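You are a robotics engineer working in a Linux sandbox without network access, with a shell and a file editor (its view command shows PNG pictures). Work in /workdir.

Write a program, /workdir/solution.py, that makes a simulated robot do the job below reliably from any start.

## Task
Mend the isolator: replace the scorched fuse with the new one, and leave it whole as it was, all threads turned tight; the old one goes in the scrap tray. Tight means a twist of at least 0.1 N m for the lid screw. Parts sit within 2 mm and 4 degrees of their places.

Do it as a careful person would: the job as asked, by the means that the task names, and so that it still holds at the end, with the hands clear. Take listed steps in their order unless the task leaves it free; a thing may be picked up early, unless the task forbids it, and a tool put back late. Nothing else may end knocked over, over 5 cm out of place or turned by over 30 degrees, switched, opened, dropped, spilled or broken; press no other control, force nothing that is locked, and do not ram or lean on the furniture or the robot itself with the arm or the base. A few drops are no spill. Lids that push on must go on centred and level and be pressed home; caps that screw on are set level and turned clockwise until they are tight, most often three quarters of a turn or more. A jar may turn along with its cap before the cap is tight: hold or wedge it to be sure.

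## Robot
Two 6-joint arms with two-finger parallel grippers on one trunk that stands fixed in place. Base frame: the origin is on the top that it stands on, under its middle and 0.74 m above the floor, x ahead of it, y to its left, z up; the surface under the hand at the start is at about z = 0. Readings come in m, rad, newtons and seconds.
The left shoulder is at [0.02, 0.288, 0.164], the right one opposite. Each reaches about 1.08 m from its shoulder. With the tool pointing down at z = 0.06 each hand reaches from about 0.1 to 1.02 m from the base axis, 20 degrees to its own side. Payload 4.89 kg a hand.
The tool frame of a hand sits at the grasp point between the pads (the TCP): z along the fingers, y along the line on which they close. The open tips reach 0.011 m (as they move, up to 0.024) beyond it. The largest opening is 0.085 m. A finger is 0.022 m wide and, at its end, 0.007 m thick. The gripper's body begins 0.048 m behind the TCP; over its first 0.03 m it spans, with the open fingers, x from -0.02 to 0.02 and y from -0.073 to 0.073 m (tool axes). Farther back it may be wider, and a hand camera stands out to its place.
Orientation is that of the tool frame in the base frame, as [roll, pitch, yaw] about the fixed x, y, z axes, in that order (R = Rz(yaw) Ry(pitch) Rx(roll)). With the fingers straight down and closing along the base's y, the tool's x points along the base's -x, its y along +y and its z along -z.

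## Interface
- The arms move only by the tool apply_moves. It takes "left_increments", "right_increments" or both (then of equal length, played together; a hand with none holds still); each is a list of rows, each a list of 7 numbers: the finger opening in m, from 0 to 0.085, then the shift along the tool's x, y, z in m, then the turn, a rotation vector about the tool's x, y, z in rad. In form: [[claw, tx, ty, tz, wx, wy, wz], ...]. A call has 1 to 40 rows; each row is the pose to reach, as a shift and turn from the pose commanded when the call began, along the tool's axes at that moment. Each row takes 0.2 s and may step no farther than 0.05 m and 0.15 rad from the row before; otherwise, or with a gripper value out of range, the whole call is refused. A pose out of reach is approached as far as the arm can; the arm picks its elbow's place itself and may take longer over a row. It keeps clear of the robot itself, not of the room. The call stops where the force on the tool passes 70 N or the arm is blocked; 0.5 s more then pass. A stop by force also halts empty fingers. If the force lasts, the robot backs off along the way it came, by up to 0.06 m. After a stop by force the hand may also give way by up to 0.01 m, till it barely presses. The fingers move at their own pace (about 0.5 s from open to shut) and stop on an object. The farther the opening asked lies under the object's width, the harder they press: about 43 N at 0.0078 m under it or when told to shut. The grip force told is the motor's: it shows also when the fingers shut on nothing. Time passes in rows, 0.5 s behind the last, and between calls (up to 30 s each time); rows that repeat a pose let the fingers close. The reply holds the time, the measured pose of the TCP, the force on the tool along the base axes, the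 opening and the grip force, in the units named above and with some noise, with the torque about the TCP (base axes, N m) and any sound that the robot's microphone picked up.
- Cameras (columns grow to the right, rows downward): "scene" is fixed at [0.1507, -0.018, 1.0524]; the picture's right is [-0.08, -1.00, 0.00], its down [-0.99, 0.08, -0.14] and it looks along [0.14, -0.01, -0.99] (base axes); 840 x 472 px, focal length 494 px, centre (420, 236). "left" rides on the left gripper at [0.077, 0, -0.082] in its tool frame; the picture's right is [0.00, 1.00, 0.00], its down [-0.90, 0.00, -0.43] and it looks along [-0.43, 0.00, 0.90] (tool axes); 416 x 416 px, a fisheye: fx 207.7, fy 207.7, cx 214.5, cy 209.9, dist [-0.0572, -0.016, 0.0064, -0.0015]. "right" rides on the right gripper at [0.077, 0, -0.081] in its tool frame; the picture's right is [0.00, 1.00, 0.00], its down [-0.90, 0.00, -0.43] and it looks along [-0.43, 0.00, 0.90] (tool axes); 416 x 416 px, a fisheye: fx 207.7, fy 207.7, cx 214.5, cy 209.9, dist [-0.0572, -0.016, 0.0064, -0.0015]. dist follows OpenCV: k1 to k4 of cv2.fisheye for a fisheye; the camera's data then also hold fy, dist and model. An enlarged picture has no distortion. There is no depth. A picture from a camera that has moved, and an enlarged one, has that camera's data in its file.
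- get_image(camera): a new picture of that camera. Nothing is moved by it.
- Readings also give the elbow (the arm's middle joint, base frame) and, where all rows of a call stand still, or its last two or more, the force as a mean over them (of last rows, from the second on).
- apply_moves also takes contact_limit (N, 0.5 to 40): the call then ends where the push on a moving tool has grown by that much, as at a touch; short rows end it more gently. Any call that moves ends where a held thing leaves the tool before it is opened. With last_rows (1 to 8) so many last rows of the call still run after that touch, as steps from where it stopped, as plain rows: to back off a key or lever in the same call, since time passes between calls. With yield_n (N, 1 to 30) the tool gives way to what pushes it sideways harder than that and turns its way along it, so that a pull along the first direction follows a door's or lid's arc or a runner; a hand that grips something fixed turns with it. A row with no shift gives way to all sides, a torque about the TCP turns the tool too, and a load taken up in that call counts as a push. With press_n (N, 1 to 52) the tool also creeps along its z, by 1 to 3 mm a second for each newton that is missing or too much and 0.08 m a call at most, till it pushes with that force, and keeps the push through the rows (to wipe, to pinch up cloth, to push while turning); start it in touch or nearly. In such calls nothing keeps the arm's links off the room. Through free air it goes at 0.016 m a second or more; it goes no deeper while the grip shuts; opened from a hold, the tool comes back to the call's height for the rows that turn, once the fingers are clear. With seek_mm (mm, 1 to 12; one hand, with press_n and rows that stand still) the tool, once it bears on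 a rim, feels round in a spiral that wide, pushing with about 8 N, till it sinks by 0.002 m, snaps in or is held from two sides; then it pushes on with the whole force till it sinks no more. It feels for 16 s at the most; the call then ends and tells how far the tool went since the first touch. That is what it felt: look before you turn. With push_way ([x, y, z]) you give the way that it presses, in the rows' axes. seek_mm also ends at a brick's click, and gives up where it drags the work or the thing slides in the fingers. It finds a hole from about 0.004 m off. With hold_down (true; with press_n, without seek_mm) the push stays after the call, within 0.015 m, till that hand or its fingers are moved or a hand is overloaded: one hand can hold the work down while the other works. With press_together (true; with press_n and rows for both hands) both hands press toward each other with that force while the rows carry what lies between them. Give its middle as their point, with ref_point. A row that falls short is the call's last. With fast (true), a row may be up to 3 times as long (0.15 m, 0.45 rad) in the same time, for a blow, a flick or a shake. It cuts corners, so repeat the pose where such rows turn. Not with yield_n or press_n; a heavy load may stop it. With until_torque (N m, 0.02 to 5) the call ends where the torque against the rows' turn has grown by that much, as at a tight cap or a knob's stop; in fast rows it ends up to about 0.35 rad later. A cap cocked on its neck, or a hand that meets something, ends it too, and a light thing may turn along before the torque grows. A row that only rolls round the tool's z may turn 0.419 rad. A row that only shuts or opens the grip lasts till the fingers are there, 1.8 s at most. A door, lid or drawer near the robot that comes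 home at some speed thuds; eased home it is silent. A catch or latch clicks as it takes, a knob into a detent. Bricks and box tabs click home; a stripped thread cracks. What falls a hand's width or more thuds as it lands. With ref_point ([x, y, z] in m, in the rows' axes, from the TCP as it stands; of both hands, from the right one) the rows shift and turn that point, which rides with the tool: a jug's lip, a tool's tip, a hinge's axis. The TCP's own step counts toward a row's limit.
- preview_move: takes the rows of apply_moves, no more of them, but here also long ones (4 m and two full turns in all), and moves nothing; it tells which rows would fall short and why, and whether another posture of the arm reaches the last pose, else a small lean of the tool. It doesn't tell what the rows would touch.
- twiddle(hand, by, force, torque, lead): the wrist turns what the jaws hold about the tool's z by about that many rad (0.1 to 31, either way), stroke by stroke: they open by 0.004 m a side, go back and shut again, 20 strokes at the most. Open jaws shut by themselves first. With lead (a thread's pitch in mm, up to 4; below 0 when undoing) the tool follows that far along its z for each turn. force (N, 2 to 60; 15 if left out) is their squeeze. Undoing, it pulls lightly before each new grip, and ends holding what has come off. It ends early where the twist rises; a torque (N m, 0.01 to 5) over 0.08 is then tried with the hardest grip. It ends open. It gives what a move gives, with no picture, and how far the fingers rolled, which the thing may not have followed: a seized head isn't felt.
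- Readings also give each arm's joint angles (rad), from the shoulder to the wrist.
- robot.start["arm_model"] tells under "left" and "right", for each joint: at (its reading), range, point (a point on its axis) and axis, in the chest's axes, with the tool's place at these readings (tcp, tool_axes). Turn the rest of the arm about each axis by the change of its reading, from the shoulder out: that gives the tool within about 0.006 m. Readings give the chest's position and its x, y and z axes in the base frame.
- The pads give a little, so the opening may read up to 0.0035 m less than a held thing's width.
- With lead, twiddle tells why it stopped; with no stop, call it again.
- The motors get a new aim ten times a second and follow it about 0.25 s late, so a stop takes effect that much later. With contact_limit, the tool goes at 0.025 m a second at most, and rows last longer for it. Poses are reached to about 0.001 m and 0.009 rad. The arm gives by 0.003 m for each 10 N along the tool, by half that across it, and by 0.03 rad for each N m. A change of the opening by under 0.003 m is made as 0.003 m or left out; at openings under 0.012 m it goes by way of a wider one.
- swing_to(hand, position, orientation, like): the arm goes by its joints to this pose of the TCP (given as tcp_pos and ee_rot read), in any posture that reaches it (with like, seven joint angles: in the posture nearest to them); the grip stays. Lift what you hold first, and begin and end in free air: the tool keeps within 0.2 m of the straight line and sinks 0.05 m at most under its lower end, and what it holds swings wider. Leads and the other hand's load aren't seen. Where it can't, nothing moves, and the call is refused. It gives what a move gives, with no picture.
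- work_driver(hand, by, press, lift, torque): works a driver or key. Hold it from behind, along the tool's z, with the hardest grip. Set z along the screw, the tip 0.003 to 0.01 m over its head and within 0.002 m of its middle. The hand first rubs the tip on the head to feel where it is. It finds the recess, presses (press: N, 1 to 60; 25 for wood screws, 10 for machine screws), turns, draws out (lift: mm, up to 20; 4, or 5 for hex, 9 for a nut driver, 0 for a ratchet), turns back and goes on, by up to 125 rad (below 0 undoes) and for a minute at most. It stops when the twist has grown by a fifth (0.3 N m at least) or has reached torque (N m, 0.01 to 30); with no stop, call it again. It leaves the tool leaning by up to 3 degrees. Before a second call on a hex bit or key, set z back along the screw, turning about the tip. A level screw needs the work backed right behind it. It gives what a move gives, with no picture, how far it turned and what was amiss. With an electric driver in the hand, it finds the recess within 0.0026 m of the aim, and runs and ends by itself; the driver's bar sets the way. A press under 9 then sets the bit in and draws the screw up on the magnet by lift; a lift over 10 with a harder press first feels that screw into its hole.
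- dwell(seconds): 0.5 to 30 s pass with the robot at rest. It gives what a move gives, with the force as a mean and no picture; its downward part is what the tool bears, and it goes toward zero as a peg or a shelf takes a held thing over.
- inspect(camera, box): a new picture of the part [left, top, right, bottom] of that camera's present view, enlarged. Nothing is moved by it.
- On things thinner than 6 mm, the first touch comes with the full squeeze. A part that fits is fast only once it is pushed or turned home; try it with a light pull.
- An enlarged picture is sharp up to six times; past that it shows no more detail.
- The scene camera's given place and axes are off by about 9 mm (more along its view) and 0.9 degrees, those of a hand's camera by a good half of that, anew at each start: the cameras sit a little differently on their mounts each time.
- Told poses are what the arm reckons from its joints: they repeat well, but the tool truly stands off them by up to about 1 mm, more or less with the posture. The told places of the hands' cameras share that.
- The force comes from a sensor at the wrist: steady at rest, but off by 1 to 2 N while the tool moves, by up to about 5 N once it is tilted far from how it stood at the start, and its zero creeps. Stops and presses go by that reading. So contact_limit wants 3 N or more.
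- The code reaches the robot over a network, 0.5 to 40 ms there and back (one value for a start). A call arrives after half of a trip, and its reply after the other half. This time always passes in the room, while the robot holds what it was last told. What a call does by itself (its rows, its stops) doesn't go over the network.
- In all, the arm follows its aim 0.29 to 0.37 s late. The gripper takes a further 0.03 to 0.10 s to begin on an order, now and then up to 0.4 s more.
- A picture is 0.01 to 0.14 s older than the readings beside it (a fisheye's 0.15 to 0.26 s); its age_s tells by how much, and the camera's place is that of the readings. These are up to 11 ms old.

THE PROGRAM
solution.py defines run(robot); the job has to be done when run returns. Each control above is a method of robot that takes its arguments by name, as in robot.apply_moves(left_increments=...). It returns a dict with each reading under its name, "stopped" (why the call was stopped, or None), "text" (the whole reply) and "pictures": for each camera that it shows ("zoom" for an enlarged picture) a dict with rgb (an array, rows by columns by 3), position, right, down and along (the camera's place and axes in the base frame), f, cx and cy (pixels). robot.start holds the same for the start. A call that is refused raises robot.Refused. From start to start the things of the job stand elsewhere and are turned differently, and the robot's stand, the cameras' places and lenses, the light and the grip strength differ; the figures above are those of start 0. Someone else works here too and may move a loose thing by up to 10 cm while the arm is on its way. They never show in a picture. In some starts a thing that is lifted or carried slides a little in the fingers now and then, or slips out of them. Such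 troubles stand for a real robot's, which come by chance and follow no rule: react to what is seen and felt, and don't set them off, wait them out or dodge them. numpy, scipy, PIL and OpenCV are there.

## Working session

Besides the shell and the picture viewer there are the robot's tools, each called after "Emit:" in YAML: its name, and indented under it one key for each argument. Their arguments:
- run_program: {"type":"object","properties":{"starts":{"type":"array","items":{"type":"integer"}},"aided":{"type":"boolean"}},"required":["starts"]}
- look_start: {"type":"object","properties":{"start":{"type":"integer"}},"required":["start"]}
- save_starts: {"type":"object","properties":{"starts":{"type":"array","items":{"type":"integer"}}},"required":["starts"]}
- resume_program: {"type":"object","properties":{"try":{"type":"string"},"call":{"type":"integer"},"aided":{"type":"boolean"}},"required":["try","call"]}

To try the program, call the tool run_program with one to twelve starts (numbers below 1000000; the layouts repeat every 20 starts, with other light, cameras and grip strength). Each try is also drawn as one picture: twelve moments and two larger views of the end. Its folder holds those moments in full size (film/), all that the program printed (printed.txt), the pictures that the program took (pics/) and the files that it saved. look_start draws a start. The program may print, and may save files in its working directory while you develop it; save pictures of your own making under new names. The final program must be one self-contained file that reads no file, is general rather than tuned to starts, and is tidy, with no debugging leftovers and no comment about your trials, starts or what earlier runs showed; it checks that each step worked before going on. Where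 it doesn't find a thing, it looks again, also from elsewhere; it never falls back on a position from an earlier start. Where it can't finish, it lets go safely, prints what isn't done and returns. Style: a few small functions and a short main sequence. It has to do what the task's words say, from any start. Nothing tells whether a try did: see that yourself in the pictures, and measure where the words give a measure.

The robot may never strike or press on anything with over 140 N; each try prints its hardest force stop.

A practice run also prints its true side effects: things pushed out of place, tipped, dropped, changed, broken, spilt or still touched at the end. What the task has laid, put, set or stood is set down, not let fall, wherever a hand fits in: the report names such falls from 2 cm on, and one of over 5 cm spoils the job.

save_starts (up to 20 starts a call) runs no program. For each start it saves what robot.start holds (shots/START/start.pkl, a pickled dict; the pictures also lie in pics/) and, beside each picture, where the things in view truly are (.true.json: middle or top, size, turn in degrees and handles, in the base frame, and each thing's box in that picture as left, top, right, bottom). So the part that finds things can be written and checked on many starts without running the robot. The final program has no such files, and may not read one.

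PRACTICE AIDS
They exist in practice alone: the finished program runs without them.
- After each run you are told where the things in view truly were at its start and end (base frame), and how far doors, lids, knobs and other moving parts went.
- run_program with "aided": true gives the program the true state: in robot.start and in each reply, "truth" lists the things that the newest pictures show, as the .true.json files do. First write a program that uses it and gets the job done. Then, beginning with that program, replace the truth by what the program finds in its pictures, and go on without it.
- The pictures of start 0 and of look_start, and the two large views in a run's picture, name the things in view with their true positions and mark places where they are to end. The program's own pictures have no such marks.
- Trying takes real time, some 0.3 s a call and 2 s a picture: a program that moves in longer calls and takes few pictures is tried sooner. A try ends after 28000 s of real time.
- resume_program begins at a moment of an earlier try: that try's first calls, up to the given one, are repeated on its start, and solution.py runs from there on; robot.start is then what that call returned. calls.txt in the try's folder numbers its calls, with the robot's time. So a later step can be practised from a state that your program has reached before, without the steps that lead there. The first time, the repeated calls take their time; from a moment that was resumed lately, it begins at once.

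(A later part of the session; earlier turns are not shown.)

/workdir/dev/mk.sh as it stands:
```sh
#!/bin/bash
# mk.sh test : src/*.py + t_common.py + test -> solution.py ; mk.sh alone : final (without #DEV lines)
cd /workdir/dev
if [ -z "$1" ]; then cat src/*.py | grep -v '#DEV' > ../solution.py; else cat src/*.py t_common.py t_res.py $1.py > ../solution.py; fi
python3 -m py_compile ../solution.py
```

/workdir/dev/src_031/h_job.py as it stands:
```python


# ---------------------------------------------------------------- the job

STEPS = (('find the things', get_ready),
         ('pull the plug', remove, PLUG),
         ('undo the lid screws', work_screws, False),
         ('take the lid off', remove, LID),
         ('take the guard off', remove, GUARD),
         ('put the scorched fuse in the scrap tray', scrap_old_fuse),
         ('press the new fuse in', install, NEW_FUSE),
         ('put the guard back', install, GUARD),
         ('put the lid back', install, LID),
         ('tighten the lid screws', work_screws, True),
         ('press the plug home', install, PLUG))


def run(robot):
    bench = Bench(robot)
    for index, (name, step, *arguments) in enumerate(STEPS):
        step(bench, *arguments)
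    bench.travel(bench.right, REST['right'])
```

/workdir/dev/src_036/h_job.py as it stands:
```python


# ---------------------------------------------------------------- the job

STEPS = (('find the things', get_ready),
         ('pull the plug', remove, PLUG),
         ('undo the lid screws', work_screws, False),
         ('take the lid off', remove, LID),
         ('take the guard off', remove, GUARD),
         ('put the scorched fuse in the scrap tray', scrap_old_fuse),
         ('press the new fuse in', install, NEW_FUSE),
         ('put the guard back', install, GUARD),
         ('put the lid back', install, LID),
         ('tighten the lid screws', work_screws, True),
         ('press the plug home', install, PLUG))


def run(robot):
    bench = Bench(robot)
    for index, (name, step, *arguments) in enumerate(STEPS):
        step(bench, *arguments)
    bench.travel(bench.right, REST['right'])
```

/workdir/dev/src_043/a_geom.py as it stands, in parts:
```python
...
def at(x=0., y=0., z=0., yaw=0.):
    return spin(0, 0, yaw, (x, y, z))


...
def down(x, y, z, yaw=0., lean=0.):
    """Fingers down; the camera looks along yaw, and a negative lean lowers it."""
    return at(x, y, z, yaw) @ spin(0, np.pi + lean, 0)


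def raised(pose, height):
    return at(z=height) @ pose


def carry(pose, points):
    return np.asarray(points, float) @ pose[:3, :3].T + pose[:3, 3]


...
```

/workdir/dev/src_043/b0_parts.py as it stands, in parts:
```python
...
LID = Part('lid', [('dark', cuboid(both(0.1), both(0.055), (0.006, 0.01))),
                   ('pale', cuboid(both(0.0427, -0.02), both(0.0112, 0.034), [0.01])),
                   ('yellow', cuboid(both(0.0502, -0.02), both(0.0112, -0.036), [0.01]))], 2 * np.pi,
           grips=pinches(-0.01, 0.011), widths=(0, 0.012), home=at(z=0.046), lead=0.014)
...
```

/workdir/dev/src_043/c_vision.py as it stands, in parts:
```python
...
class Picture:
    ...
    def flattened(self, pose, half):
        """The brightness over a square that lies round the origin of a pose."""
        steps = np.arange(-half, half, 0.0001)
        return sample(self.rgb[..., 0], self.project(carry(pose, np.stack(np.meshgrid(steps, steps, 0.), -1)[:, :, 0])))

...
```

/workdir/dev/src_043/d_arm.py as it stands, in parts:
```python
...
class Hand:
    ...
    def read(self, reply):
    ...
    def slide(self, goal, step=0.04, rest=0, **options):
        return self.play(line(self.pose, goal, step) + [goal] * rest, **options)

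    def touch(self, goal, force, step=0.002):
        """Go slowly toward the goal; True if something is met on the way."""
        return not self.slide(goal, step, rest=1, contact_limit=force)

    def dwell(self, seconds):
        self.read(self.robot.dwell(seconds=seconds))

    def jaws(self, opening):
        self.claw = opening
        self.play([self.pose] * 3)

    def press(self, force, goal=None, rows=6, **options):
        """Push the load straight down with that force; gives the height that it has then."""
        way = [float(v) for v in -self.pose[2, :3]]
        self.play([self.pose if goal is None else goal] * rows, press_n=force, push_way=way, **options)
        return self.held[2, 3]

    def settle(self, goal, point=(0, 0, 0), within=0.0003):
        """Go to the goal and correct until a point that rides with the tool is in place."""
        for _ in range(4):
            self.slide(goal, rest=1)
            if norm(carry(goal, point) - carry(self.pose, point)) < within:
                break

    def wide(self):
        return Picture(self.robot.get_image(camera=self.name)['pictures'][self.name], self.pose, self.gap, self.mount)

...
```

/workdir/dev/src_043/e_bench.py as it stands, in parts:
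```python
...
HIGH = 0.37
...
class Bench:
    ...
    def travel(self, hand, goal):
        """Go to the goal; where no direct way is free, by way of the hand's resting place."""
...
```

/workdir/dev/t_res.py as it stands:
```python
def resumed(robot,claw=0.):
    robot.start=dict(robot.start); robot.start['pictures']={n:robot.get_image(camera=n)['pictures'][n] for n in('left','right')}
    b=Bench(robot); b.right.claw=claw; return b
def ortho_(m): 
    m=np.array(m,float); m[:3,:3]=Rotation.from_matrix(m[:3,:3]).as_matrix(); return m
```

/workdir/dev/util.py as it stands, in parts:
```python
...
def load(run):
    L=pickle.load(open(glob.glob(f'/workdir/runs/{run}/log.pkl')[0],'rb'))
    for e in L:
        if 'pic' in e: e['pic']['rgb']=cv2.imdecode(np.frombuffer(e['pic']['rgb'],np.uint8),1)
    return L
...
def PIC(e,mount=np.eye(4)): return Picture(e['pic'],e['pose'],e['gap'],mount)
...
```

View /tmp/a.png

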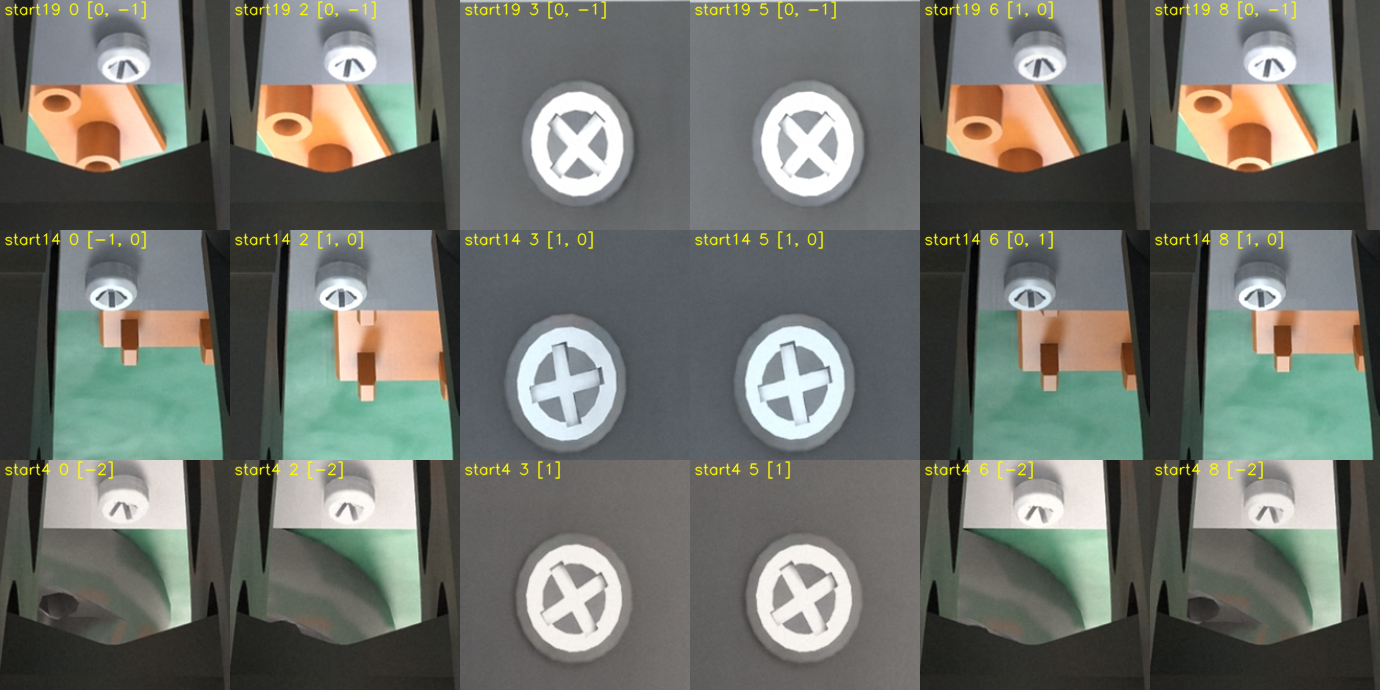

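```bash
cd /workdir/dev; cat > h1.py <<'E'
exec(open('util.py').read())
pairs=[]
for run in [f'042_start{s}' for s in (0,4,5,11,12,17)]:
    L=load(run); H=[e for e in L if e.get('kind')=='head']; R=[e['ride'] for e in L if e.get('kind')=='ride']
    for k,ride in enumerate(R):
        for j,end in enumerate((1,-1)):
            a,b=[[e for e in H if e['what']==(k,w) and e['end']==end][0] for w in(16,10)]
            pairs.append((a,b,a['hold'],end,ride[j],run))
for f in glob.glob('/workdir/runs/04[3-9]*/log.pkl'):
    run=f.split('/')[3]; A=[e for e in load(run) if e['tag'].startswith('put the lid')]
    G=[e for e in A if e.get('kind')=='gauge']
    if not G: continue
    g=G[0]; hold=inv(g['pose'])@g['guess']; hold=min((inv(x) for x in LID.grips),key=lambda h:np.abs(h-hold).sum())
    L=[e for e in A if 'kind' not in e and e['pic'].get('model')!='fisheye']; last={}
    for e in L:
        end=max((1,-1),key=lambda s:(lambda d:d@e['pic']['along']/norm(d))(carry(e['pose']@hold,(s*.088,0,0.014))-e['pic']['position']))
        if e['pose'][2,3]>0.095: last[end]=e; continue
        p=carry(e['pose']@hold,(end*.088,0,0.003)); t=[t for t in e['truth'] if t['name']=='lid screw' and norm(t['centre']-p)<0.02]
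        if t: pairs.append((last[end],e,hold,end,1e3*(t[0]['centre'][2]-p[2]),run))
for z,half in ((0.014,0.007),(0.0115,0.007),(0.012,0.006)):
  rows=[]; print('##',z,half)
  for a,b,hold,end,ride,run in pairs:
    pa,pb=PIC(a,a['mount']),PIC(b,b['mount'])
    t=pa.flattened(a['pose']@hold@at(end*.088,0,z),half)
    m=[cv2.matchTemplate(pb.flattened(b['pose']@hold@at(end*.088,0,z+r),half+h),t,cv2.TM_CCOEFF_NORMED).max() for r,h in((0,0.001),(0.004,0.003))]
    rows.append((bool((hold@at(end*.088))[0,3]>0),ride>1.7,round(m[0],3),round(m[1],3),float(ride),run))
  for near in (True,False):
   for riding in (True,False):
    r=[x for x in rows if x[:2]==(near,riding)]; ok=[x for x in r if x[2]>max(x[3],0.96)]
    print('near' if near else 'far','riding' if riding else 'in',len(r),'accepted',len(ok),' '.join(f'{x[2]:.2f}/{x[3]:.2f}' for x in sorted(r,key=lambda x:(x[2])*(-1 if riding else 1))[:10]))
E
python3 h1.py
cat > t11.py <<'E'

def main(robot):
    b=resumed(robot,0.05); h=b.left; r=b.right
    r.slide(raised(r.pose,0.1)); r.wide(); b.travel(r,down(0.37,-0.15,HIGH)); r.wide()
    t=TRUTH['isolator'][0]; box=at(*t['centre'][:2],0,np.radians(t['yaw']))@at(y=0.0063)
    h.jaws(0); rng=np.random.default_rng(0); first=True
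    for name,x,z,lean in (('boss',-0.088,0.052,0.6),('rim',-0.103,0.0496,0.6),('flange',-0.117,0.006,0.9),('boss3',-0.088,0.052,0.35)):
        for k in range(8):
            yaw=0 if name in('flange','rim') else (0,0.4,-0.4,0.8)[k%4]
            goal=box@at(x+rng.normal()*0.0007,rng.normal()*0.0007,z)@down(0,0,0,np.pi+yaw,-lean)@at(-0.011*0,0,0)
            goal=box@at(x+rng.normal()*0.0007,rng.normal()*0.0007,z)@down(0,0,0,yaw,-lean); goal=goal@at(0.011*np.sign(goal[2,0]),0,-0.024)
            if first: b.travel(h,raised(goal,0.08)); first=False
            elif k==0: h.slide(raised(h.pose,0.07)); h.slide(raised(goal,0.07))
            h.slide(raised(goal,0.012)); h.settle(raised(goal,0.006)); a=h.touch(raised(goal,-0.008),5,0.0015); s1='limit' in str(h.stopped); d=(h.pose-goal)[:3,3]*1e3
            h.press(45,hold_down=True); s2='limit' in str(h.stopped); h.dwell(4); s3='limit' in str(h.stopped)
            print('R',name,yaw,a,s1,s2,s3,d.round(1),((h.pose-goal)[:3,3]*1e3).round(1),h.force,h.gap)
            h.slide(raised(h.pose,0.02),step=0.01)
    print('== end')
E
./mk.sh t11; sed -n 174,177p ../runs/043_start17/calls.txt
```

```text
## 0.014 0.007
near riding 20 accepted 0 0.93/0.97 0.56/0.98 0.55/0.97 0.48/0.81 0.46/0.94 0.44/0.78 0.43/0.89 0.40/0.70 0.38/0.82 0.35/0.94
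near in 81 accepted 58 0.00/0.00 0.00/0.00 0.00/0.00 0.00/0.00 0.00/0.00 0.00/0.00 0.00/0.00 0.00/0.00 0.00/0.00 0.00/0.00
far riding 20 accepted 0 0.87/0.33 0.82/0.38 0.50/0.95 0.47/0.75 0.43/0.41 0.35/0.99 0.34/0.73 0.31/0.73 0.14/0.93 0.02/0.85
far in 50 accepted 38 0.00/0.00 0.00/0.00 0.00/0.00 0.00/0.00 0.00/0.00 0.00/0.00 0.00/0.00 0.00/0.00 0.53/0.18 0.90/0.31
## 0.0115 0.007
near riding 20 accepted 0 0.92/0.97 0.55/0.98 0.53/0.97 0.47/0.79 0.44/0.94 0.42/0.76 0.41/0.86 0.38/0.68 0.36/0.79 0.34/0.95
near in 81 accepted 58 0.00/0.00 0.00/0.00 0.00/0.00 0.00/0.00 0.00/0.00 0.00/0.00 0.00/0.00 0.00/0.00 0.00/0.00 0.00/0.00
far riding 20 accepted 0 0.91/0.34 0.89/0.45 0.71/0.68 0.68/0.90 0.58/0.25 0.54/0.97 0.53/0.69 0.48/0.93 0.35/0.84 0.32/0.59
far in 50 accepted 38 0.00/0.00 0.00/0.00 0.00/0.00 0.00/0.00 0.00/0.00 0.00/0.00 0.00/0.00 0.00/0.00 0.61/0.13 0.91/0.24
## 0.012 0.006
near riding 20 accepted 0 0.91/0.97 0.48/0.97 0.43/0.97 0.33/0.78 0.32/0.93 0.28/0.66 0.27/0.84 0.25/0.74 0.23/0.75 0.22/0.73
near in 81 accepted 58 0.00/0.00 0.00/0.00 0.00/0.00 0.00/0.00 0.00/0.00 0.00/0.00 0.00/0.00 0.00/0.00 0.00/0.00 0.00/0.00
far riding 20 accepted 0 0.90/0.15 0.87/0.25 0.65/0.57 0.56/0.87 0.54/0.06 0.46/0.99 0.46/0.57 0.40/0.93 0.22/0.80 0.15/0.74
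far in 50 accepted 36 0.00/0.00 0.00/0.00 0.00/0.00 0.00/0.00 0.00/0.00 0.00/0.00 0.00/0.00 0.00/0.00 0.56/-0.01 0.90/0.37
174 295.4 s apply_moves
175 297.1 s apply_moves
176 298.6 s apply_moves
177 301.9 s apply_moves
```

Emit:
resume_program:
  try: "043_start17"
  call: 176
  aided: true

```text
start 17: the program ran to its end; ended at 786 s after 310 calls; force stops 1, the hardest at 70 N; side effects: none; picture: runs/044_start17/film.png
truly, at the start (base frame, m): isolator middle [0.176, -0.079, 0.026], turned -102.0 degrees; isolator lid middle [0.183, -0.081, 0.059], turned -102.0 degrees; new fuse middle [0.498, -0.3, 0.011], turned -158.0 degrees; lid screw middle [0.2, 0.006, 0.049], turned -102.0 degrees; lid screw middle [0.165, -0.167, 0.049], turned -102.0 degrees; orange service plug middle [0.173, -0.128, 0.057], turned -102.0 degrees; scrap top [0.407, 0.022, 0.004], turned -176.0 degrees; leaflet middle [0.665, 0.02, 0.133], turned -91.0 degrees; electric cross screwdriver middle [0.351, -0.413, 0.159], turned -91.0 degrees; way bar (green end pushed in: it drives in; red: o middle [0.347, -0.413, 0.108], slid to 0.005 (shut -0.005, open 0.005); scrap tray middle [0.407, 0.022, 0.011], turned -176.0 degrees; tool block middle [0.352, -0.413, 0.035], turned -91.0 degrees; fuse rest middle [0.4, -0.255, 0.009], turned -87.0 degrees; screw stand middle [0.315, -0.255, 0.009], turned -92.0 degrees
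truly, at the end (base frame, m): isolator middle [0.177, -0.081, 0.026], turned -102.0 degrees; yellow fuse guard middle [0.47, -0.129, 0.007], turned -102.0 degrees; isolator lid middle [0.251, 0.189, 0.013], turned -102.0 degrees; new fuse middle [0.498, -0.3, 0.011], turned -158.0 degrees; lid screw middle [0.269, 0.276, 0.011], turned -153.0 degrees; lid screw middle [0.233, 0.103, 0.011], turned 95.0 degrees; orange service plug middle [0.31, -0.11, 0.027], turned -102.0 degrees; scorched fuse middle [0.189, -0.053, 0.028], turned -102.0 degrees; scrap top [0.407, 0.022, 0.004], turned -176.0 degrees; scrap tray middle [0.407, 0.022, 0.011], turned -176.0 degrees; screw stand middle [0.315, -0.255, 0.009], turned -92.0 degrees; electric cross screwdriver middle [0.353, -0.411, 0.159], turned -91.0 degrees; fuse rest middle [0.4, -0.255, 0.009], turned -87.0 degrees; tool block middle [0.352, -0.414, 0.035], turned -91.0 degrees; leaflet middle [0.665, 0.02, 0.133], turned -91.0 degrees
truly, parts that move: way bar (green end pushed in: it drives in; red: o slides from -5 (shut) to 5 (open) mm: 5 at the start, -5 to 5 on the way, -5 at the end
['== end'] ['HIT 249 '] == end
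```

```bash
cd /workdir/dev; grep '^R' ../runs/044_start17/out.txt | sed 's/False/-/g'; sed -i 's/end=max((1,-1),key=lambda s:.*/end=min((1,-1),key=lambda s:norm(PIC(e,e["mount"]).project(carry(e["pose"]@hold,(s*.088,0,0.014)))-208))/' h1.py; python3 h1.py
```

```text
R boss 0 True - - - [ 0.   0.1 -0.1] [-0.1  0.3 -0.2] [-6.7  5.  46.7] 0.0
R boss 0.4 True - - - [-0.1  0.3 -0.2] [-0.4  0.7 -0.3] [-3.9  3.  45.5] 0.0
R boss -0.4 True - - - [ 0.5 -0.1 -0.1] [ 0.6  0.1 -0.2] [-8.7  4.2 43.6] 0.0
R boss 0.8 True - - - [-0.4  0.3 -0.4] [-0.7  0.7 -0.5] [-3.9  6.  45.4] 0.0
R boss 0 True - - - [-0.  -0.4 -0.1] [-0.1 -0.  -0.2] [-7.1  5.  46.9] 0.0
R boss 0.4 True - - - [-0.2 -0.3 -0.1] [-0.5  0.2 -0.2] [-2.5  2.8 45.5] 0.0
R boss -0.4 True - - - [-0.8 -0.1 -0. ] [-0.6  0.1 -0.1] [-8.8  4.2 42.8] 0.0
R boss 0.8 True - - - [-0.1  0.3 -0.2] [-0.5  0.8 -0.3] [-4.   5.6 43.2] 0.0
R rim 0 True - - - [-0.3  0.8 -0.5] [-0.   0.7 -1.3] [-8.3 10.5 43.4] 0.0
R rim 0 True - - - [-0.   0.7 -0.9] [ 0.1  1.1 -1.1] [-7.9  9.4 43. ] 0.0
R rim 0 True - - - [ 0.1 -0.2 -0.1] [ 0.3  1.1 -1.4] [-8.1 10.2 46.2] 0.0
R rim 0 True - - - [-0.6  0.6 -0.7] [-0.1  1.2 -1.2] [-7.5  9.3 43. ] 0.0
R rim 0 True - - - [ 0.2 -0.  -1. ] [ 0.5  0.5 -1.3] [-5.   8.2 43.9] 0.0
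R rim 0 True - - - [ 0.3  0.8 -1.3] [ 0.6  1.7 -3.2] [-7.9 10.1 43.3] 0.0
R rim 0 True - - - [ 0.1 -0.  -2.1] [ 0.2  0.8 -2.3] [-7.5 10.6 43.3] 0.0
R rim 0 True - - - [-0.   0.7 -0.5] [ 0.2  2.1 -2.3] [-5.3 12.9 45.6] 0.0
R flange 0 - - - - [-0.1  0.3 56.4] [ 1.5 -0.6 41.7] [ 1.8 -0.5  2.5] 0.0
R flange 0 - - - - [ 0.3 -0.8 56.2] [ 1.8 -1.9 41.7] [ 1.9 -0.2  2.6] 0.0
R flange 0 - - - - [ 1.3 -0.4 56.4] [ 1.3 -0.4 45.8] [ 2.1 -0.2  2.5] 0.0
R flange 0 - - - - [-1.2 -0.9 57.3] [-1.2 -0.9 46.5] [ 1.8 -0.4  2.7] 0.0
R flange 0 - - - - [ 1.  -1.9 58.3] [ 1.  -1.6 48.9] [ 2.  -0.3  2.5] 0.0
R flange 0 - - - - [-1.1 -0.3 60. ] [-0.8 -0.3 48.2] [ 1.5 -0.4  2.7] 0.0
R flange 0 - - - - [-1.3 -0.7 60.4] [-1.1 -1.  48.4] [ 2.  -0.4  2.5] 0.0
R flange 0 - - - - [-0.8 -0.5 60.1] [-0.7 -0.6 50. ] [ 2.1 -0.5  2.7] 0.0
R boss3 0 True True - - [-0.4  0.1 -0. ] [-0.4  0.1 -0.1] [-7.3  5.7 45.5] 0.0
R boss3 0.4 True - - - [-0.6 -0.1 -0.2] [-0.4  0.  -0.2] [-4.3  6.9 44.5] 0.0
R boss3 -0.4 True - - - [ 0.8 -0.4 -0.3] [ 0.9 -0.3 -0.3] [-9.7  5.8 44.1] 0.0
R boss3 0.8 True - - - [-1.  -0.4 -0.2] [-0.9 -0.3 -0.3] [-3.6  7.1 43.6] 0.0
R boss3 0 True - - - [ 0.4 -0.2 -0.2] [ 0.7 -0.1 -0.2] [-5.4  3.3 45.6] 0.0
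R boss3 0.4 True - - - [-0.3 -0.2 -0.3] [-0.5 -0.2 -0.3] [-5.8  5.  44.1] 0.0
R boss3 -0.4 True - - - [-0.3  0.1 -0.2] [-0.1  0.1 -0.2] [-9.   5.6 44.3] 0.0
R boss3 0.8 True - - - [-0.1 -0.2 -0.2] [-0.3 -0.1 -0.2] [-4.4  6.6 43.8] 0.0
## 0.014 0.007
near riding 21 accepted 0 0.93/0.97 0.56/0.98 0.55/0.97 0.50/0.88 0.48/0.81 0.46/0.94 0.44/0.78 0.43/0.89 0.40/0.70 0.38/0.82
near in 66 accepted 64 0.48/0.96 0.89/0.96 0.98/0.96 0.98/0.97 0.98/0.95 0.99/0.97 0.99/0.96 0.99/0.96 0.99/0.98 0.99/0.97
far riding 21 accepted 0 0.87/0.33 0.82/0.38 0.50/0.95 0.47/0.75 0.43/0.41 0.35/0.99 0.34/0.73 0.31/0.73 0.23/0.51 0.14/0.93
far in 66 accepted 44 0.34/0.39 0.53/0.18 0.67/0.51 0.70/0.35 0.79/0.44 0.81/0.42 0.82/0.33 0.85/0.33 0.86/0.50 0.86/0.39
## 0.0115 0.007
near riding 21 accepted 0 0.92/0.97 0.55/0.98 0.53/0.97 0.48/0.86 0.47/0.79 0.44/0.94 0.42/0.76 0.41/0.86 0.38/0.68 0.36/0.79
near in 66 accepted 64 0.47/0.97 0.88/0.96 0.98/0.97 0.98/0.96 0.98/0.95 0.99/0.96 0.99/0.97 0.99/0.98 0.99/0.96 0.99/0.97
far riding 21 accepted 0 0.91/0.34 0.89/0.45 0.71/0.68 0.68/0.90 0.58/0.25 0.54/0.97 0.53/0.69 0.48/0.93 0.35/0.84 0.32/0.59
far in 66 accepted 60 0.54/0.31 0.61/0.13 0.91/0.24 0.92/-0.00 0.94/0.28 0.96/0.36 0.96/0.25 0.96/0.06 0.96/0.19 0.97/0.27
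## 0.012 0.006
near riding 21 accepted 0 0.91/0.97 0.48/0.97 0.43/0.97 0.36/0.83 0.33/0.78 0.32/0.93 0.28/0.66 0.27/0.84 0.25/0.74 0.23/0.75
near in 66 accepted 64 0.39/0.96 0.85/0.96 0.97/0.97 0.98/0.95 0.98/0.94 0.99/0.96 0.99/0.95 0.99/0.96 0.99/0.95 0.99/0.97
far riding 21 accepted 0 0.90/0.15 0.87/0.25 0.65/0.57 0.56/0.87 0.54/0.06 0.46/0.99 0.46/0.57 0.40/0.93 0.22/0.80 0.17/0.66
far in 66 accepted 56 0.38/0.28 0.56/-0.01 0.90/0.37 0.90/0.05 0.92/0.35 0.94/0.28 0.95/-0.05 0.95/0.14 0.96/0.13 0.96/0.36
```

```bash
cd /workdir/dev; wc -l src/*; cat mk.sh; cat ed.py; cat t5.py; cat src/f_handle.py
```

```text
   58 src/a_geom.py
  123 src/b0_parts.py
  296 src/c_vision.py
  196 src/d_arm.py
  102 src/e_bench.py
  390 src/f_handle.py
  101 src/g_driver.py
  141 src/h_job.py
 1407 total
#!/bin/bash
# mk.sh test : src/*.py + t_common.py + test -> solution.py ; mk.sh alone : final (without #DEV lines)
cd /workdir/dev
if [ -z "$1" ]; then cat src/*.py | grep -v '#DEV' > ../solution.py; else cat src/*.py t_common.py t_res.py $1.py > ../solution.py; fi
python3 -m py_compile ../solution.py
def sub(f,a,b):
    s=open(f).read(); assert s.count(a)==1,(f,a,s.count(a)); open(f,'w').write(s.replace(a,b))
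def cut(f,a,b,new):
    s=open(f).read(); i=s.index(a); j=s.index(b,i) if b else len(s); open(f,'w').write(s[:i]+new+s[j:])
A,P,V,D,E,F,G,H=['src/'+n+'.py' for n in 'a_geom b0_parts c_vision d_arm e_bench f_handle g_driver h_job'.split()]
def main(robot): _run(robot); print("== end",SPY.n,round(SPY.t))


# ---------------------------------------------------------------- finding things

def note(bench, part, pose):
    """Record where a part rests; what is fitted in it goes along."""
    if part is LID and LID in bench.fitted:
        part, pose = BOX, pose @ inv(LID.home)
    if part is DOCK:
        part, bench.where[DRIVER] = BLOCK, pose @ DRIVER.home
    bench.where[part] = pose
    if part is BOX:
        bench.where.update({inner: pose @ inner.home for inner in bench.fitted})


def landmark(bench, part):
    """What to look at to locate a part, and where that was seen last."""
    if part is BOX or part in bench.fitted:
        part = LID if LID in bench.fitted else BOX
    return part, bench.where.get(part)


def unmasked(hand, picture):
    """The picture without what the hand holds."""
    for _, points in hand.load.patches if hand.load else ():
        picture.cover(carry(hand.held, 1.1 * points - 0.1 * points.mean(axis=0)))
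    return picture


def sight(bench, part):
    """Measure a resting part from where the right hand is; False if it is not about where it was."""
    hand, (mark, guess) = bench.right, landmark(bench, part)
    picture = unmasked(hand, hand.zoom(carry(guess, mark.bounds(0.012))))
    if mark is NEW_FUSE and (inv(guess) @ picture.told)[0, 3] > 0:
        guess = guess @ at(yaw=np.pi)
    LOG[-1].update(kind='sight', part=mark.name, guess=guess, load=hand.load and hand.load.name, held=hand.held) #DEV
    pose = locate(picture, mark, guess, 0.012, tilt=0.02 if mark is DRIVER else 1e-5)
    print('   sight', mark.name, (pose - guess)[:2, 3] * 1e3, np.round([np.degrees(wrap(heading(pose) - heading(guess))), search(picture, mark, pose[None])[0], agreement(picture, mark.patches, pose)], 2)) #DEV
    if search(picture, mark, pose[None])[0] < 0.25 or agreement(picture, mark.patches, pose) < 0.45:
        return False
    note(bench, mark, pose)
    return True


def spot(bench, part, pictures):
    """Search whole pictures for a part; False if none shows it."""
    mark, last = landmark(bench, part)
    if mark in (DRIVER, BLOCK) and bench.right.load is not DRIVER:
        mark = DOCK
    height = LID.home[2, 3] if mark in bench.fitted else 0
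    pose, score = detect([unmasked(bench.right, picture) for picture in pictures], mark, height)
    print('   spot', mark.name, None if pose is None else (pose[:3, 3], np.degrees(heading(pose))), score) #DEV
    if score < 0.55:
        return False
    if mark.period < 2 * np.pi and np.cos(heading(pose) - (-np.pi / 2 if last is None else heading(last))) < 0:
        pose = pose @ at(yaw=np.pi)
    note(bench, mark, pose)
    return True


def seek(bench, part, pictures=None):
    """Look for a part in the pictures or round the hand, then over the whole mat."""
    if not spot(bench, part, pictures or [bench.right.wide()]) and not spot(bench, part, bench.survey()):
        raise Failed(f'the {part.name} is not to be seen')


def visit(bench, part, view):
    """Bring the right hand to the pose that view() gives for the part's place, and measure the part from there."""
    for _ in range(5):
        place = bench.where[part]
        bench.travel(bench.right, view(place))
        if not sight(bench, part):
            seek(bench, part)
        elif apart(place, bench.where[part]) < 0.008:
            return bench.where[part]
    if part.grips and part not in bench.fitted:
        bench.fallen = part
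    raise Failed(f'the {part.name} is not to be made out')


def views_round(bench, part, span):
    """Pictures from three sides of the place where a part was last."""
    hand, (x, y), pictures = bench.right, bench.where[part][:2, 3], []
    hand.claw, z = 0.085, 0.14 + 0.75 * span
    for roll in (1.7, 0, -1.7):
        yaw = np.arctan2(y + 0.42, x - 0.06) + roll - 0.3
        poses = [down(x, y, z + extra, yaw + turn) for extra in (0, 0.05, 0.1, 0.18) for turn in (0, 0.4, -0.4, 0.8, -0.8)]
        bench.travel(hand, bench.choose(hand, [(3 * pose[2, 3], [pose], pose) for pose in poses]))
        pictures.append(hand.zoom(post(norm(part.half) + span, (0.02, 0.05), x, y)))
        LOG[-1].update(kind='fallen', part=part.name, last=bench.where[part], span=span) #DEV
    return pictures


def find_fallen(bench, part):
    """Look for a part that has left the fingers: close by, then farther round, then all over the mat."""
    near = True
    for _ in range(5):
        last, span = bench.where[part], 0.04 if near else 0.12
        pose, score = locate_fallen(views_round(bench, part, span), part, last, span)
        print('   fallen', part.name, span, round(score, 2), pose[:3, 3], np.degrees([heading(pose), np.arccos(pose[2, 2])])); tshow(part.name.split()[-1]) #DEV
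        if score > 0.4:
            bench.where[part] = pose
            if near and apart(pose, last) < 0.035:
                return pose
        elif not near:
            seek(bench, part)
        near = score > 0.4 or not near
    raise Failed(f'the fallen {part.name} is not to be made out')


def measure_camera(bench):
    """Find how the right camera sits on its mount, from four sides of the lid."""
    hand = bench.right
    for _ in range(3):
        pictures = bench.survey()
        for part in (LID, DRIVER):
            seek(bench, part, pictures)
        lid, views = bench.where[LID], []
        for roll, z, side, ahead in ((2.4, 0.19, 0, 0.02), (0.8, 0.3, 0.12, 0), (-0.8, 0.3, -0.12, 0), (-2.4, 0.19, 0, 0.02)):
            yaw = arm_shape(1, down(*lid[:2, 3], z)).swing + roll
            poses = [at(*lid[:2, 3], z + extra, yaw) @ down(ahead, side * sign, 0) for extra in (0, 0.06, 0.12) for sign in (1, -1)]
            bench.travel(hand, bench.choose(hand, [(3 * pose[2, 3], [pose], pose) for pose in poses]))
            views.append(hand.zoom(carry(lid, LID.ring)))
        mount, lid, error = calibrate(views, LID, lid)
        print('   cal', np.degrees(rotvec(mount)), mount[:3, 3] * 1e3, error) #DEV
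        if error < 0.6:
            hand.mount = mount
            return note(bench, LID, lid)
    raise Failed('the camera could not be measured in')


def get_ready(bench):
    for hand in (bench.left, bench.right):
        hand.slide(raised(hand.pose, HIGH - hand.pose[2, 3]))
    bench.travel(bench.left, REST['left'])
    measure_camera(bench)
    pictures = bench.survey()
    for part in (DRIVER, TRAY, NEW_FUSE):
        seek(bench, part, pictures)


# ---------------------------------------------------------------- taking and placing

NUDGES = (0, 0), (0, 0), (0.0012, 0), (-0.0012, 0), (0, 0.0012), (0, -0.0012)


def strain(pose):
    """How far from an easy posture a pose of the right hand is."""
    shape = arm_shape(1, pose)
    return 0.1 * abs(shape.roll if shape else np.pi) + 2 * (1 + pose[2, 2])


def plain(part, grip):
    """Whether a grip is the one that the part is best worked with."""
    axis = 1 if part is DRIVER else 0
    return abs(grip[:3, axis] @ part.grips[0][:3, axis]) > 0.97 and grip[2, 2] < 0


def from_above(tool):
    return tool[2, 2] < -0.42 and abs(tool[2, 1]) < 0.6


def best_attitude(part, grip):
    """The most upright attitude in which a part that is held so can be set down."""
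    attitudes = [attitude @ at(yaw=turn) for attitude in part.attitudes for turn in (0, np.pi)]
    return max(attitudes, key=lambda attitude: from_above(attitude @ grip) * (2 + attitude[2, 2]))


def best_grip(bench, part, place, tried=()):
    """The grip that leaves the arm room here and in the isolator, and is least like those tried in vain."""
    options = []
    for grip in part.grips:
        tool = place @ grip
        poses = [tool @ at(z=-0.11), tool, raised(tool, 0.08)]
        if part in (LID, GUARD, PLUG) and plain(part, grip) and part is not bench.fallen:
            poses.append(bench.where[BOX] @ part.home @ grip)
        cost = strain(tool) + 0.7 * (not plain(part, grip)) + 3 * (1 - best_attitude(part, grip)[2, 2])
        cost += sum(0.4 * abs(tool[:3, 1] @ other[:3, 1]) + 0.1 * np.trace(tool[:3, :3].T @ other[:3, :3])
                    for other in tried if apart(place, other) < 0.03)
        if from_above(tool) and (plain(part, grip) or part not in bench.fitted):
            options.append((cost + 0.3 * tool[1, 0] * (part is OLD_FUSE), poses, grip))
    return bench.choose(bench.right, options, [part])


def best_place(bench, places, ignore=()):
    """Of places for the load, the one that suits the arm best."""
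    tool = inv(bench.right.hold)
    return bench.choose(bench.right, [(strain(place @ tool), [place @ tool], place) for place in places], ignore)


def pinch(bench, part, grip):
    """Go in along the fingers and close them on a part; False if they meet something or do not find it."""
    hand, goal = bench.right, bench.where[part] @ grip
    hand.claw = part.opening(grip)
    hand.settle(goal @ at(z=-0.035 - 0.025 * (part is DRIVER)))
    if hand.touch(goal, 6, 0.003):
        hand.slide(hand.pose @ at(z=-0.0015))
    x, _, z = (inv(hand.pose) @ goal)[:3, 3]
    if z < 0.006:
        hand.jaws(0)
        st(hand, 'grasp') #DEV
        if abs(hand.gap - part.width(grip)) < 0.003:
            hand.load, hand.hold = part, at(x, 0, z) @ inv(grip)
            return True
        hand.jaws(part.opening(grip))
    print('!! pinch', part.name, round(z, 4), hand.gap) #DEV
    hand.slide(hand.pose @ at(z=-0.06))
    return False


def grasp(bench, part):
    """Find a part and close the right hand on it."""
    hand, tried = bench.right, []
    for _ in range(6):
        hand.claw = part.opening(part.grips[0])
        place = visit(bench, part, lambda place: place @ best_grip(bench, part, place, tried) @ at(z=-0.11))
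        grip = best_grip(bench, part, place, tried)
        if norm(rotvec(inv(hand.pose) @ place @ grip)) < 0.5:
            if pinch(bench, part, grip):
                return hand.note_look()
            tried.append(place @ grip)
    raise Failed(f'the {part.name} could not be gripped')


def release(bench):
    """Let go of the load where it rests, and rise."""
    hand = bench.right
    part, hand.load = hand.load, None
    hand.jaws(part.opening(inv(hand.hold)))
    hand.slide(hand.pose @ at(z=-0.07), step=0.02)


def hold_down(bench):
    """Press the isolator on the bench with the left hand's fingertips."""
    hand, box = bench.left, bench.where[BOX]
    spots = [at(-0.028, 0, 0.072)] if LID in bench.fitted else [at(yaw=end) @ at(-0.094, 0, 0.052) for end in (0, np.pi)]
    poses = [(abs(yaw), box @ place @ down(0, 0, 0.003, yaw, -0.6) @ at(z=-0.024)) for place in spots for yaw in np.arange(-3, 4) * 0.4]
    goal = bench.choose(hand, [(0.3 * cost, [pose, raised(pose, 0.02) @ at(z=-0.1)], pose) for cost, pose in poses], [BOX, *bench.fitted])
    hand.jaws(0)
    bench.travel(hand, raised(goal, 0.02) @ at(z=-0.1))
    hand.slide(raised(goal, 0.02))
    touched = hand.touch(raised(goal, 0.008), 5) or hand.touch(raised(goal, -0.008), 5, 0.0009)
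    st(hand, 'hold touch'); print('   ', (hand.pose - goal)[:3, 3] * 1e3) #DEV
    if not touched or hand.pose[2, 3] > goal[2, 3] + 0.008:
        raise Failed('the isolator could not be held down')
    hand.press(45, hold_down=True)


def withdraw_left(bench):
    hand = bench.left
    hand.slide(raised(hand.pose, 0.03), step=0.01)
    hand.slide(hand.pose @ at(z=-0.1))
    bench.travel(hand, REST['left'])


def lift(bench):
    """Raise the load; the isolator is held down against one that sits tight in it, and one that stays is let go."""
    hand, part = bench.right, bench.right.load
    start, clear = hand.pose, raised(hand.pose, 0.018)
    free = not hand.touch(clear, 7)
    if not free and part is not LID:
        hold_down(bench)
        free = hand.slide(clear, step=0.002)
        withdraw_left(bench)
    if not free:
        hand.touch(start, 10)
        if norm((hand.held - bench.where[BOX] @ part.home)[:3, 3]) < 0.005:
            bench.fitted.add(part)
            bench.fallen = None
        release(bench)
        raise Failed(f'the {part.name} does not come out')
    bench.fitted.discard(part)
    bench.fallen = None
    hand.slide(raised(clear, 0.065 if part is DRIVER else 0.035), step=0.02)


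def take(bench, part):
    grasp(bench, part)
    lift(bench)


def lower(bench, place, lead=0.01, ready=lambda: True):
    """Bring the load over a place and, if it is ready, down until it touches; gives how far above the place it is."""
    hand = bench.right
    bench.travel(hand, raised(place, lead + 0.05) @ inv(hand.hold))
    hand.gauge()
    if not hand.touch(raised(place, lead + 0.008) @ inv(hand.hold), 5, 0.003):
        hand.settle(raised(place, lead + 0.004) @ inv(hand.hold), hand.hold[:3, 3])
        print('   settled', (hand.held - place)[:3, 3] * 1e3) #DEV
        if ready():
            hand.touch(raised(place, -0.008) @ inv(hand.hold), 4)
    print('   touched', (hand.held - place)[:3, 3] * 1e3, hand.force) #DEV
    return hand.held[2, 3] - place[2, 3]


def bare_ground(bench):
    """For each point of the mat, how far it is from anything but the load."""
    free = bench.free
    for part, place in bench.where.items():
        if part is not bench.right.load:
            ground = GRID.reshape(-1, 3) + UP * carry(place, part.middle)[2]
            free = np.minimum(free, box_distance(ground, place @ at(*part.middle), part.half).reshape(free.shape))
    return np.float32(free)


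def free_place(bench):
    """A bare place on the mat for the load: near the isolator, reached by a low way, and fit to take it from again."""
    hand, part, grip = bench.right, bench.right.load, inv(bench.right.hold)
    attitude, free, options = best_attitude(part, grip), bare_ground(bench), []
    footprint = np.array([(x, y, 0) for x in np.linspace(-1, 1, 13) for y in np.linspace(-1, 1, 7)]) * part.half
    onward = [other for other in part.grips if from_above(other) and from_above(attitude @ other)]
    grips = [grip] if plain(part, grip) else [grip, *onward[:1]]
    for turn in (0, 0.6, -0.6, 1.6, -1.6, 3.1):
        turned = at(yaw=heading(hand.pose) - heading(attitude @ grip) + turn) @ attitude
        poses = spread(GRID[36:136:4, 12:228:4].reshape(-1, 3) + turned[:3, 3], [turned])
        room = bench.on_map(free, placed(poses, footprint + part.middle)).min(axis=1)
        cost = 2 * norm(poses[:, :2, 3] - bench.where[BOX][:2, 3], axis=1) - 15 * np.minimum(room, 0.045) + 0.1 * abs(turn)
        options += [(cost[k], [poses[k] @ grip @ at(z=-back) for grip in grips for back in (0, 0.11)], poses[k])
                    for k in np.argsort(cost)[:240:3] if room[k] > 0.02]
    places = bench.ranked(hand, options)[:40]
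    for place in places:
        way = bench.best_way(hand, hand.pose, raised(place, 0.06) @ grip)
        if way.room > 0.005 and max(row[2, 3] for row in way.rows) < 0.18:
            return place
    return places[0]


def park(bench):
    """Set the load down on the mat."""
    hand = bench.right
    for _ in range(3):
        place = free_place(bench)
        if lower(bench, place) < 0.01:
            bench.where[hand.load] = place
            return release(bench)
        hand.slide(raised(hand.pose, 0.04))
        bench.free[norm(GRID - place[:3, 3], axis=2) < 0.06] = 0
    raise Failed(f'the {hand.load.name} could not be set down')


def screw_heads(hand):
    """For each screw in the held lid: a close picture, and the pose of its head when it hangs there."""
    heads = [hand.held @ at(end * SCREW_X, 0, 0.014) for end in (1, -1)]
    return [(hand.zoom(carry(head, post(0.012, (-0.004, 0.008)))), head) for head in heads]


def still_hangs(before, after, likeness):
    """Whether a screw's head looks as it did, and not raised."""
    (old, old_head), (new, head) = before, after
    same, risen = (cv2.matchTemplate(new.flattened(raised(head, rise), half), old.flattened(old_head, 0.007),
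                                     cv2.TM_CCOEFF_NORMED).max() for rise, half in ((0, 0.008), (0.004, 0.01)))
    print('   head', round(same, 3), round(risen, 3)); tshow('lid') #DEV
    return same > max(risen, likeness)


def enter_screws(hand, place):
    """Dip the lid until both of its screws sink into their bosses; one that misses is pushed up, and leans toward its hole."""
    for attempt, nudge in enumerate(NUDGES[:2] + NUDGES + NUDGES[:2]):
        over, dipped = (at(*nudge, height) @ place @ inv(hand.hold) for height in (0.018, 0.0098))
        hand.settle(over, hand.hold[:3, 3])
        before = screw_heads(hand)
        hand.touch(dipped, 5)
        print('   dip', attempt, (hand.held - place)[:3, 3] * 1e3) #DEV
        if all(still_hangs(*views, 0.96 - 0.006 * attempt) for views in zip(before, screw_heads(hand))):
            return True
        hand.touch(over, 7)
    return False


def seat(bench):
    """Press the load home in the isolator; if it does not go home, lift it out again."""
    hand, part = bench.right, bench.right.load
    place, hand.heard = bench.where[BOX] @ part.home, ''
    if part is NEW_FUSE:
        place = best_place(bench, [place, place @ at(yaw=np.pi)], [BOX])
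    height = lower(bench, place, part.lead, lambda: part is not LID or enter_screws(hand, place))
    if -0.005 < height < part.lead + (-0.006 if part is LID else 0.002):
        height = hand.press(8) - place[2, 3]
        print('   pressed', (hand.held - place)[:3, 3] * 1e3, hand.force) #DEV
        for force in (20, 32, 44, 52) if part.snaps else (15,):
            if (part.snaps or height > 0.0012) and height < part.lead - 0.003 and 'snap' not in hand.heard:
                height = hand.press(force, rows=8) - place[2, 3]
                print('   pushed', force, (hand.held - place)[:3, 3] * 1e3, hand.force) #DEV
    if -0.006 < height < 0.002 and ('snap' in hand.heard or not part.snaps):
        bench.fitted.add(part)
        note(bench, BOX, bench.where[BOX])
        return True
    bench.where[part], bench.fallen = hand.held, part
    lift(bench)
    return False
```

```bash
cd /workdir/dev; cat src/h_job.py; cat t11.py
```

```text
# ---------------------------------------------------------------- mishaps

def scrapped(bench):
    x, y, z = carry(inv(bench.where[TRAY]) @ bench.where[OLD_FUSE], OLD_FUSE.middle)
    return abs(x) < 0.055 and abs(y) < 0.04 and z < 0.022


def free_hands(bench):
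    """Put away what is still held, note what has fallen, and bring the left hand clear."""
    hand = bench.right
    hand.dwell(1)
    if hand.slipped:
        bench.fallen, bench.where[hand.load] = hand.load, hand.held
        bench.fitted.discard(hand.load)
    if hand.load and hand.load in (bench.fallen, *bench.fitted):
        release(bench)
    if apart(bench.left.pose, REST['left']) > 0.02:
        withdraw_left(bench)
    if hand.load is DRIVER:
        stow_driver(bench)
    elif hand.load:
        park(bench)


def retrieve(bench, part):
    """Pick up a part that has fallen and set it down on the mat, again and again until it is upright."""
    if part is DRIVER:
        return seek(bench, DRIVER)
    tried = []
    for _ in range(6):
        bench.fallen = part
        place = find_fallen(bench, part)
        grip = best_grip(bench, part, place, tried)
        bench.travel(bench.right, place @ grip @ at(z=-0.11))
        if pinch(bench, part, grip):
            lift(bench)
            park(bench)
            if bench.where[part][2, 2] > 0.99:
                return
        else:
            tried.append(place @ grip)
    if part is not OLD_FUSE or not scrapped(bench):
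        raise Failed(f'the fallen {part.name} could not be picked up')


def recover(bench):
    free_hands(bench)
    if bench.fallen:
        retrieve(bench, bench.fallen)
        bench.fallen = None


def stand_clear(bench):
    """Bring the right hand to rest; a load that could not be put away is set down where it is."""
    hand = bench.right
    if hand.load:
        hand.touch(raised(hand.pose, -hand.held[2, 3] - 0.01), 5, 0.003)
        release(bench)
    bench.travel(hand, REST['right'])


def succeeds(bench, action, *arguments):
    try:
        action(bench, *arguments)
    except Exception as mishap:
        print(f'Mishap: {mishap}')
        print('!! mishap', SPY.n, round(SPY.t), mishap); traceback.print_exc(file=sys.stdout) #DEV
        return False
    return True


def perform(bench, *step):
    """Do a step; after a mishap, put things in order and try again. False if it can't be done."""
    return succeeds(bench, *step) or any(succeeds(bench, recover) and succeeds(bench, *step) for _ in range(4))


# ---------------------------------------------------------------- the job

def remove(bench, part):
    if part in bench.fitted:
        take(bench, part)
        park(bench)


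def open_lid(bench):
    if LID in bench.fitted:
        work_screws(bench, inward=False)
        remove(bench, LID)


def scrap_old_fuse(bench):
    def inside(tray):
        return best_place(bench, [tray @ at(0, 0, 0.004, yaw) for yaw in np.arange(4) * np.pi / 2], [TRAY])
    if not scrapped(bench):
        take(bench, OLD_FUSE)
        place = inside(visit(bench, TRAY, lambda tray: raised(inside(tray), 0.13) @ inv(bench.right.hold)))
        if lower(bench, place) > 0.012:
            raise Failed('the scorched fuse does not reach the bottom of the tray')
        bench.where[OLD_FUSE] = place
        release(bench)


def install(bench, part):
    """Put a part in its place in the isolator; one that had to be taken at a slant is laid down and taken again."""
    for _ in range(4):
        if part not in bench.fitted:
            visit(bench, BOX, lambda box: raised(box @ best_grip(bench, LID, box), 0.14))
            take(bench, part)
            if plain(part, inv(bench.right.hold)) and (seat(bench) or seat(bench)):
                release(bench)
            else:
                park(bench)
    if part not in bench.fitted:
        raise Failed(f'the {part.name} does not go home')


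STEPS = (('find the things', get_ready),
         ('pull the plug', remove, PLUG),
         ('undo the screws and take the lid off', open_lid),
         ('take the guard off', remove, GUARD),
         ('put the scorched fuse in the scrap tray', scrap_old_fuse),
         ('press the new fuse in', install, NEW_FUSE),
         ('put the guard back', install, GUARD),
         ('put the lid back', install, LID),
         ('tighten the lid screws', work_screws, True),
         ('press the plug home', install, PLUG))


def run(robot):
    bench = Bench(robot)
    for index, (name, *step) in enumerate(STEPS):
        print('==', name, SPY.n, round(SPY.t)); tag(name) #DEV
        if not perform(bench, *step):
            print('Not done:', '; '.join(name for name, *_ in STEPS[index:]))
            break
    else:
        print('The isolator is mended.')
    succeeds(bench, free_hands)
    succeeds(bench, stand_clear)

def main(robot):
    b=resumed(robot,0.05); h=b.left; r=b.right
    r.slide(raised(r.pose,0.1)); r.wide(); b.travel(r,down(0.37,-0.15,HIGH)); r.wide()
    t=TRUTH['isolator'][0]; box=at(*t['centre'][:2],0,np.radians(t['yaw']))@at(y=0.0063)
    h.jaws(0); rng=np.random.default_rng(0); first=True
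    for name,x,z,lean in (('boss',-0.088,0.052,0.6),('rim',-0.103,0.0496,0.6),('flange',-0.117,0.006,0.9),('boss3',-0.088,0.052,0.35)):
        for k in range(8):
            yaw=0 if name in('flange','rim') else (0,0.4,-0.4,0.8)[k%4]
            goal=box@at(x+rng.normal()*0.0007,rng.normal()*0.0007,z)@down(0,0,0,np.pi+yaw,-lean)@at(-0.011*0,0,0)
            goal=box@at(x+rng.normal()*0.0007,rng.normal()*0.0007,z)@down(0,0,0,yaw,-lean); goal=goal@at(0.011*np.sign(goal[2,0]),0,-0.024)
            if first: b.travel(h,raised(goal,0.08)); first=False
            elif k==0: h.slide(raised(h.pose,0.07)); h.slide(raised(goal,0.07))
            h.slide(raised(goal,0.012)); h.settle(raised(goal,0.006)); a=h.touch(raised(goal,-0.008),5,0.0015); s1='limit' in str(h.stopped); d=(h.pose-goal)[:3,3]*1e3
            h.press(45,hold_down=True); s2='limit' in str(h.stopped); h.dwell(4); s3='limit' in str(h.stopped)
            print('R',name,yaw,a,s1,s2,s3,d.round(1),((h.pose-goal)[:3,3]*1e3).round(1),h.force,h.gap)
            h.slide(raised(h.pose,0.02),step=0.01)
    print('== end')
```

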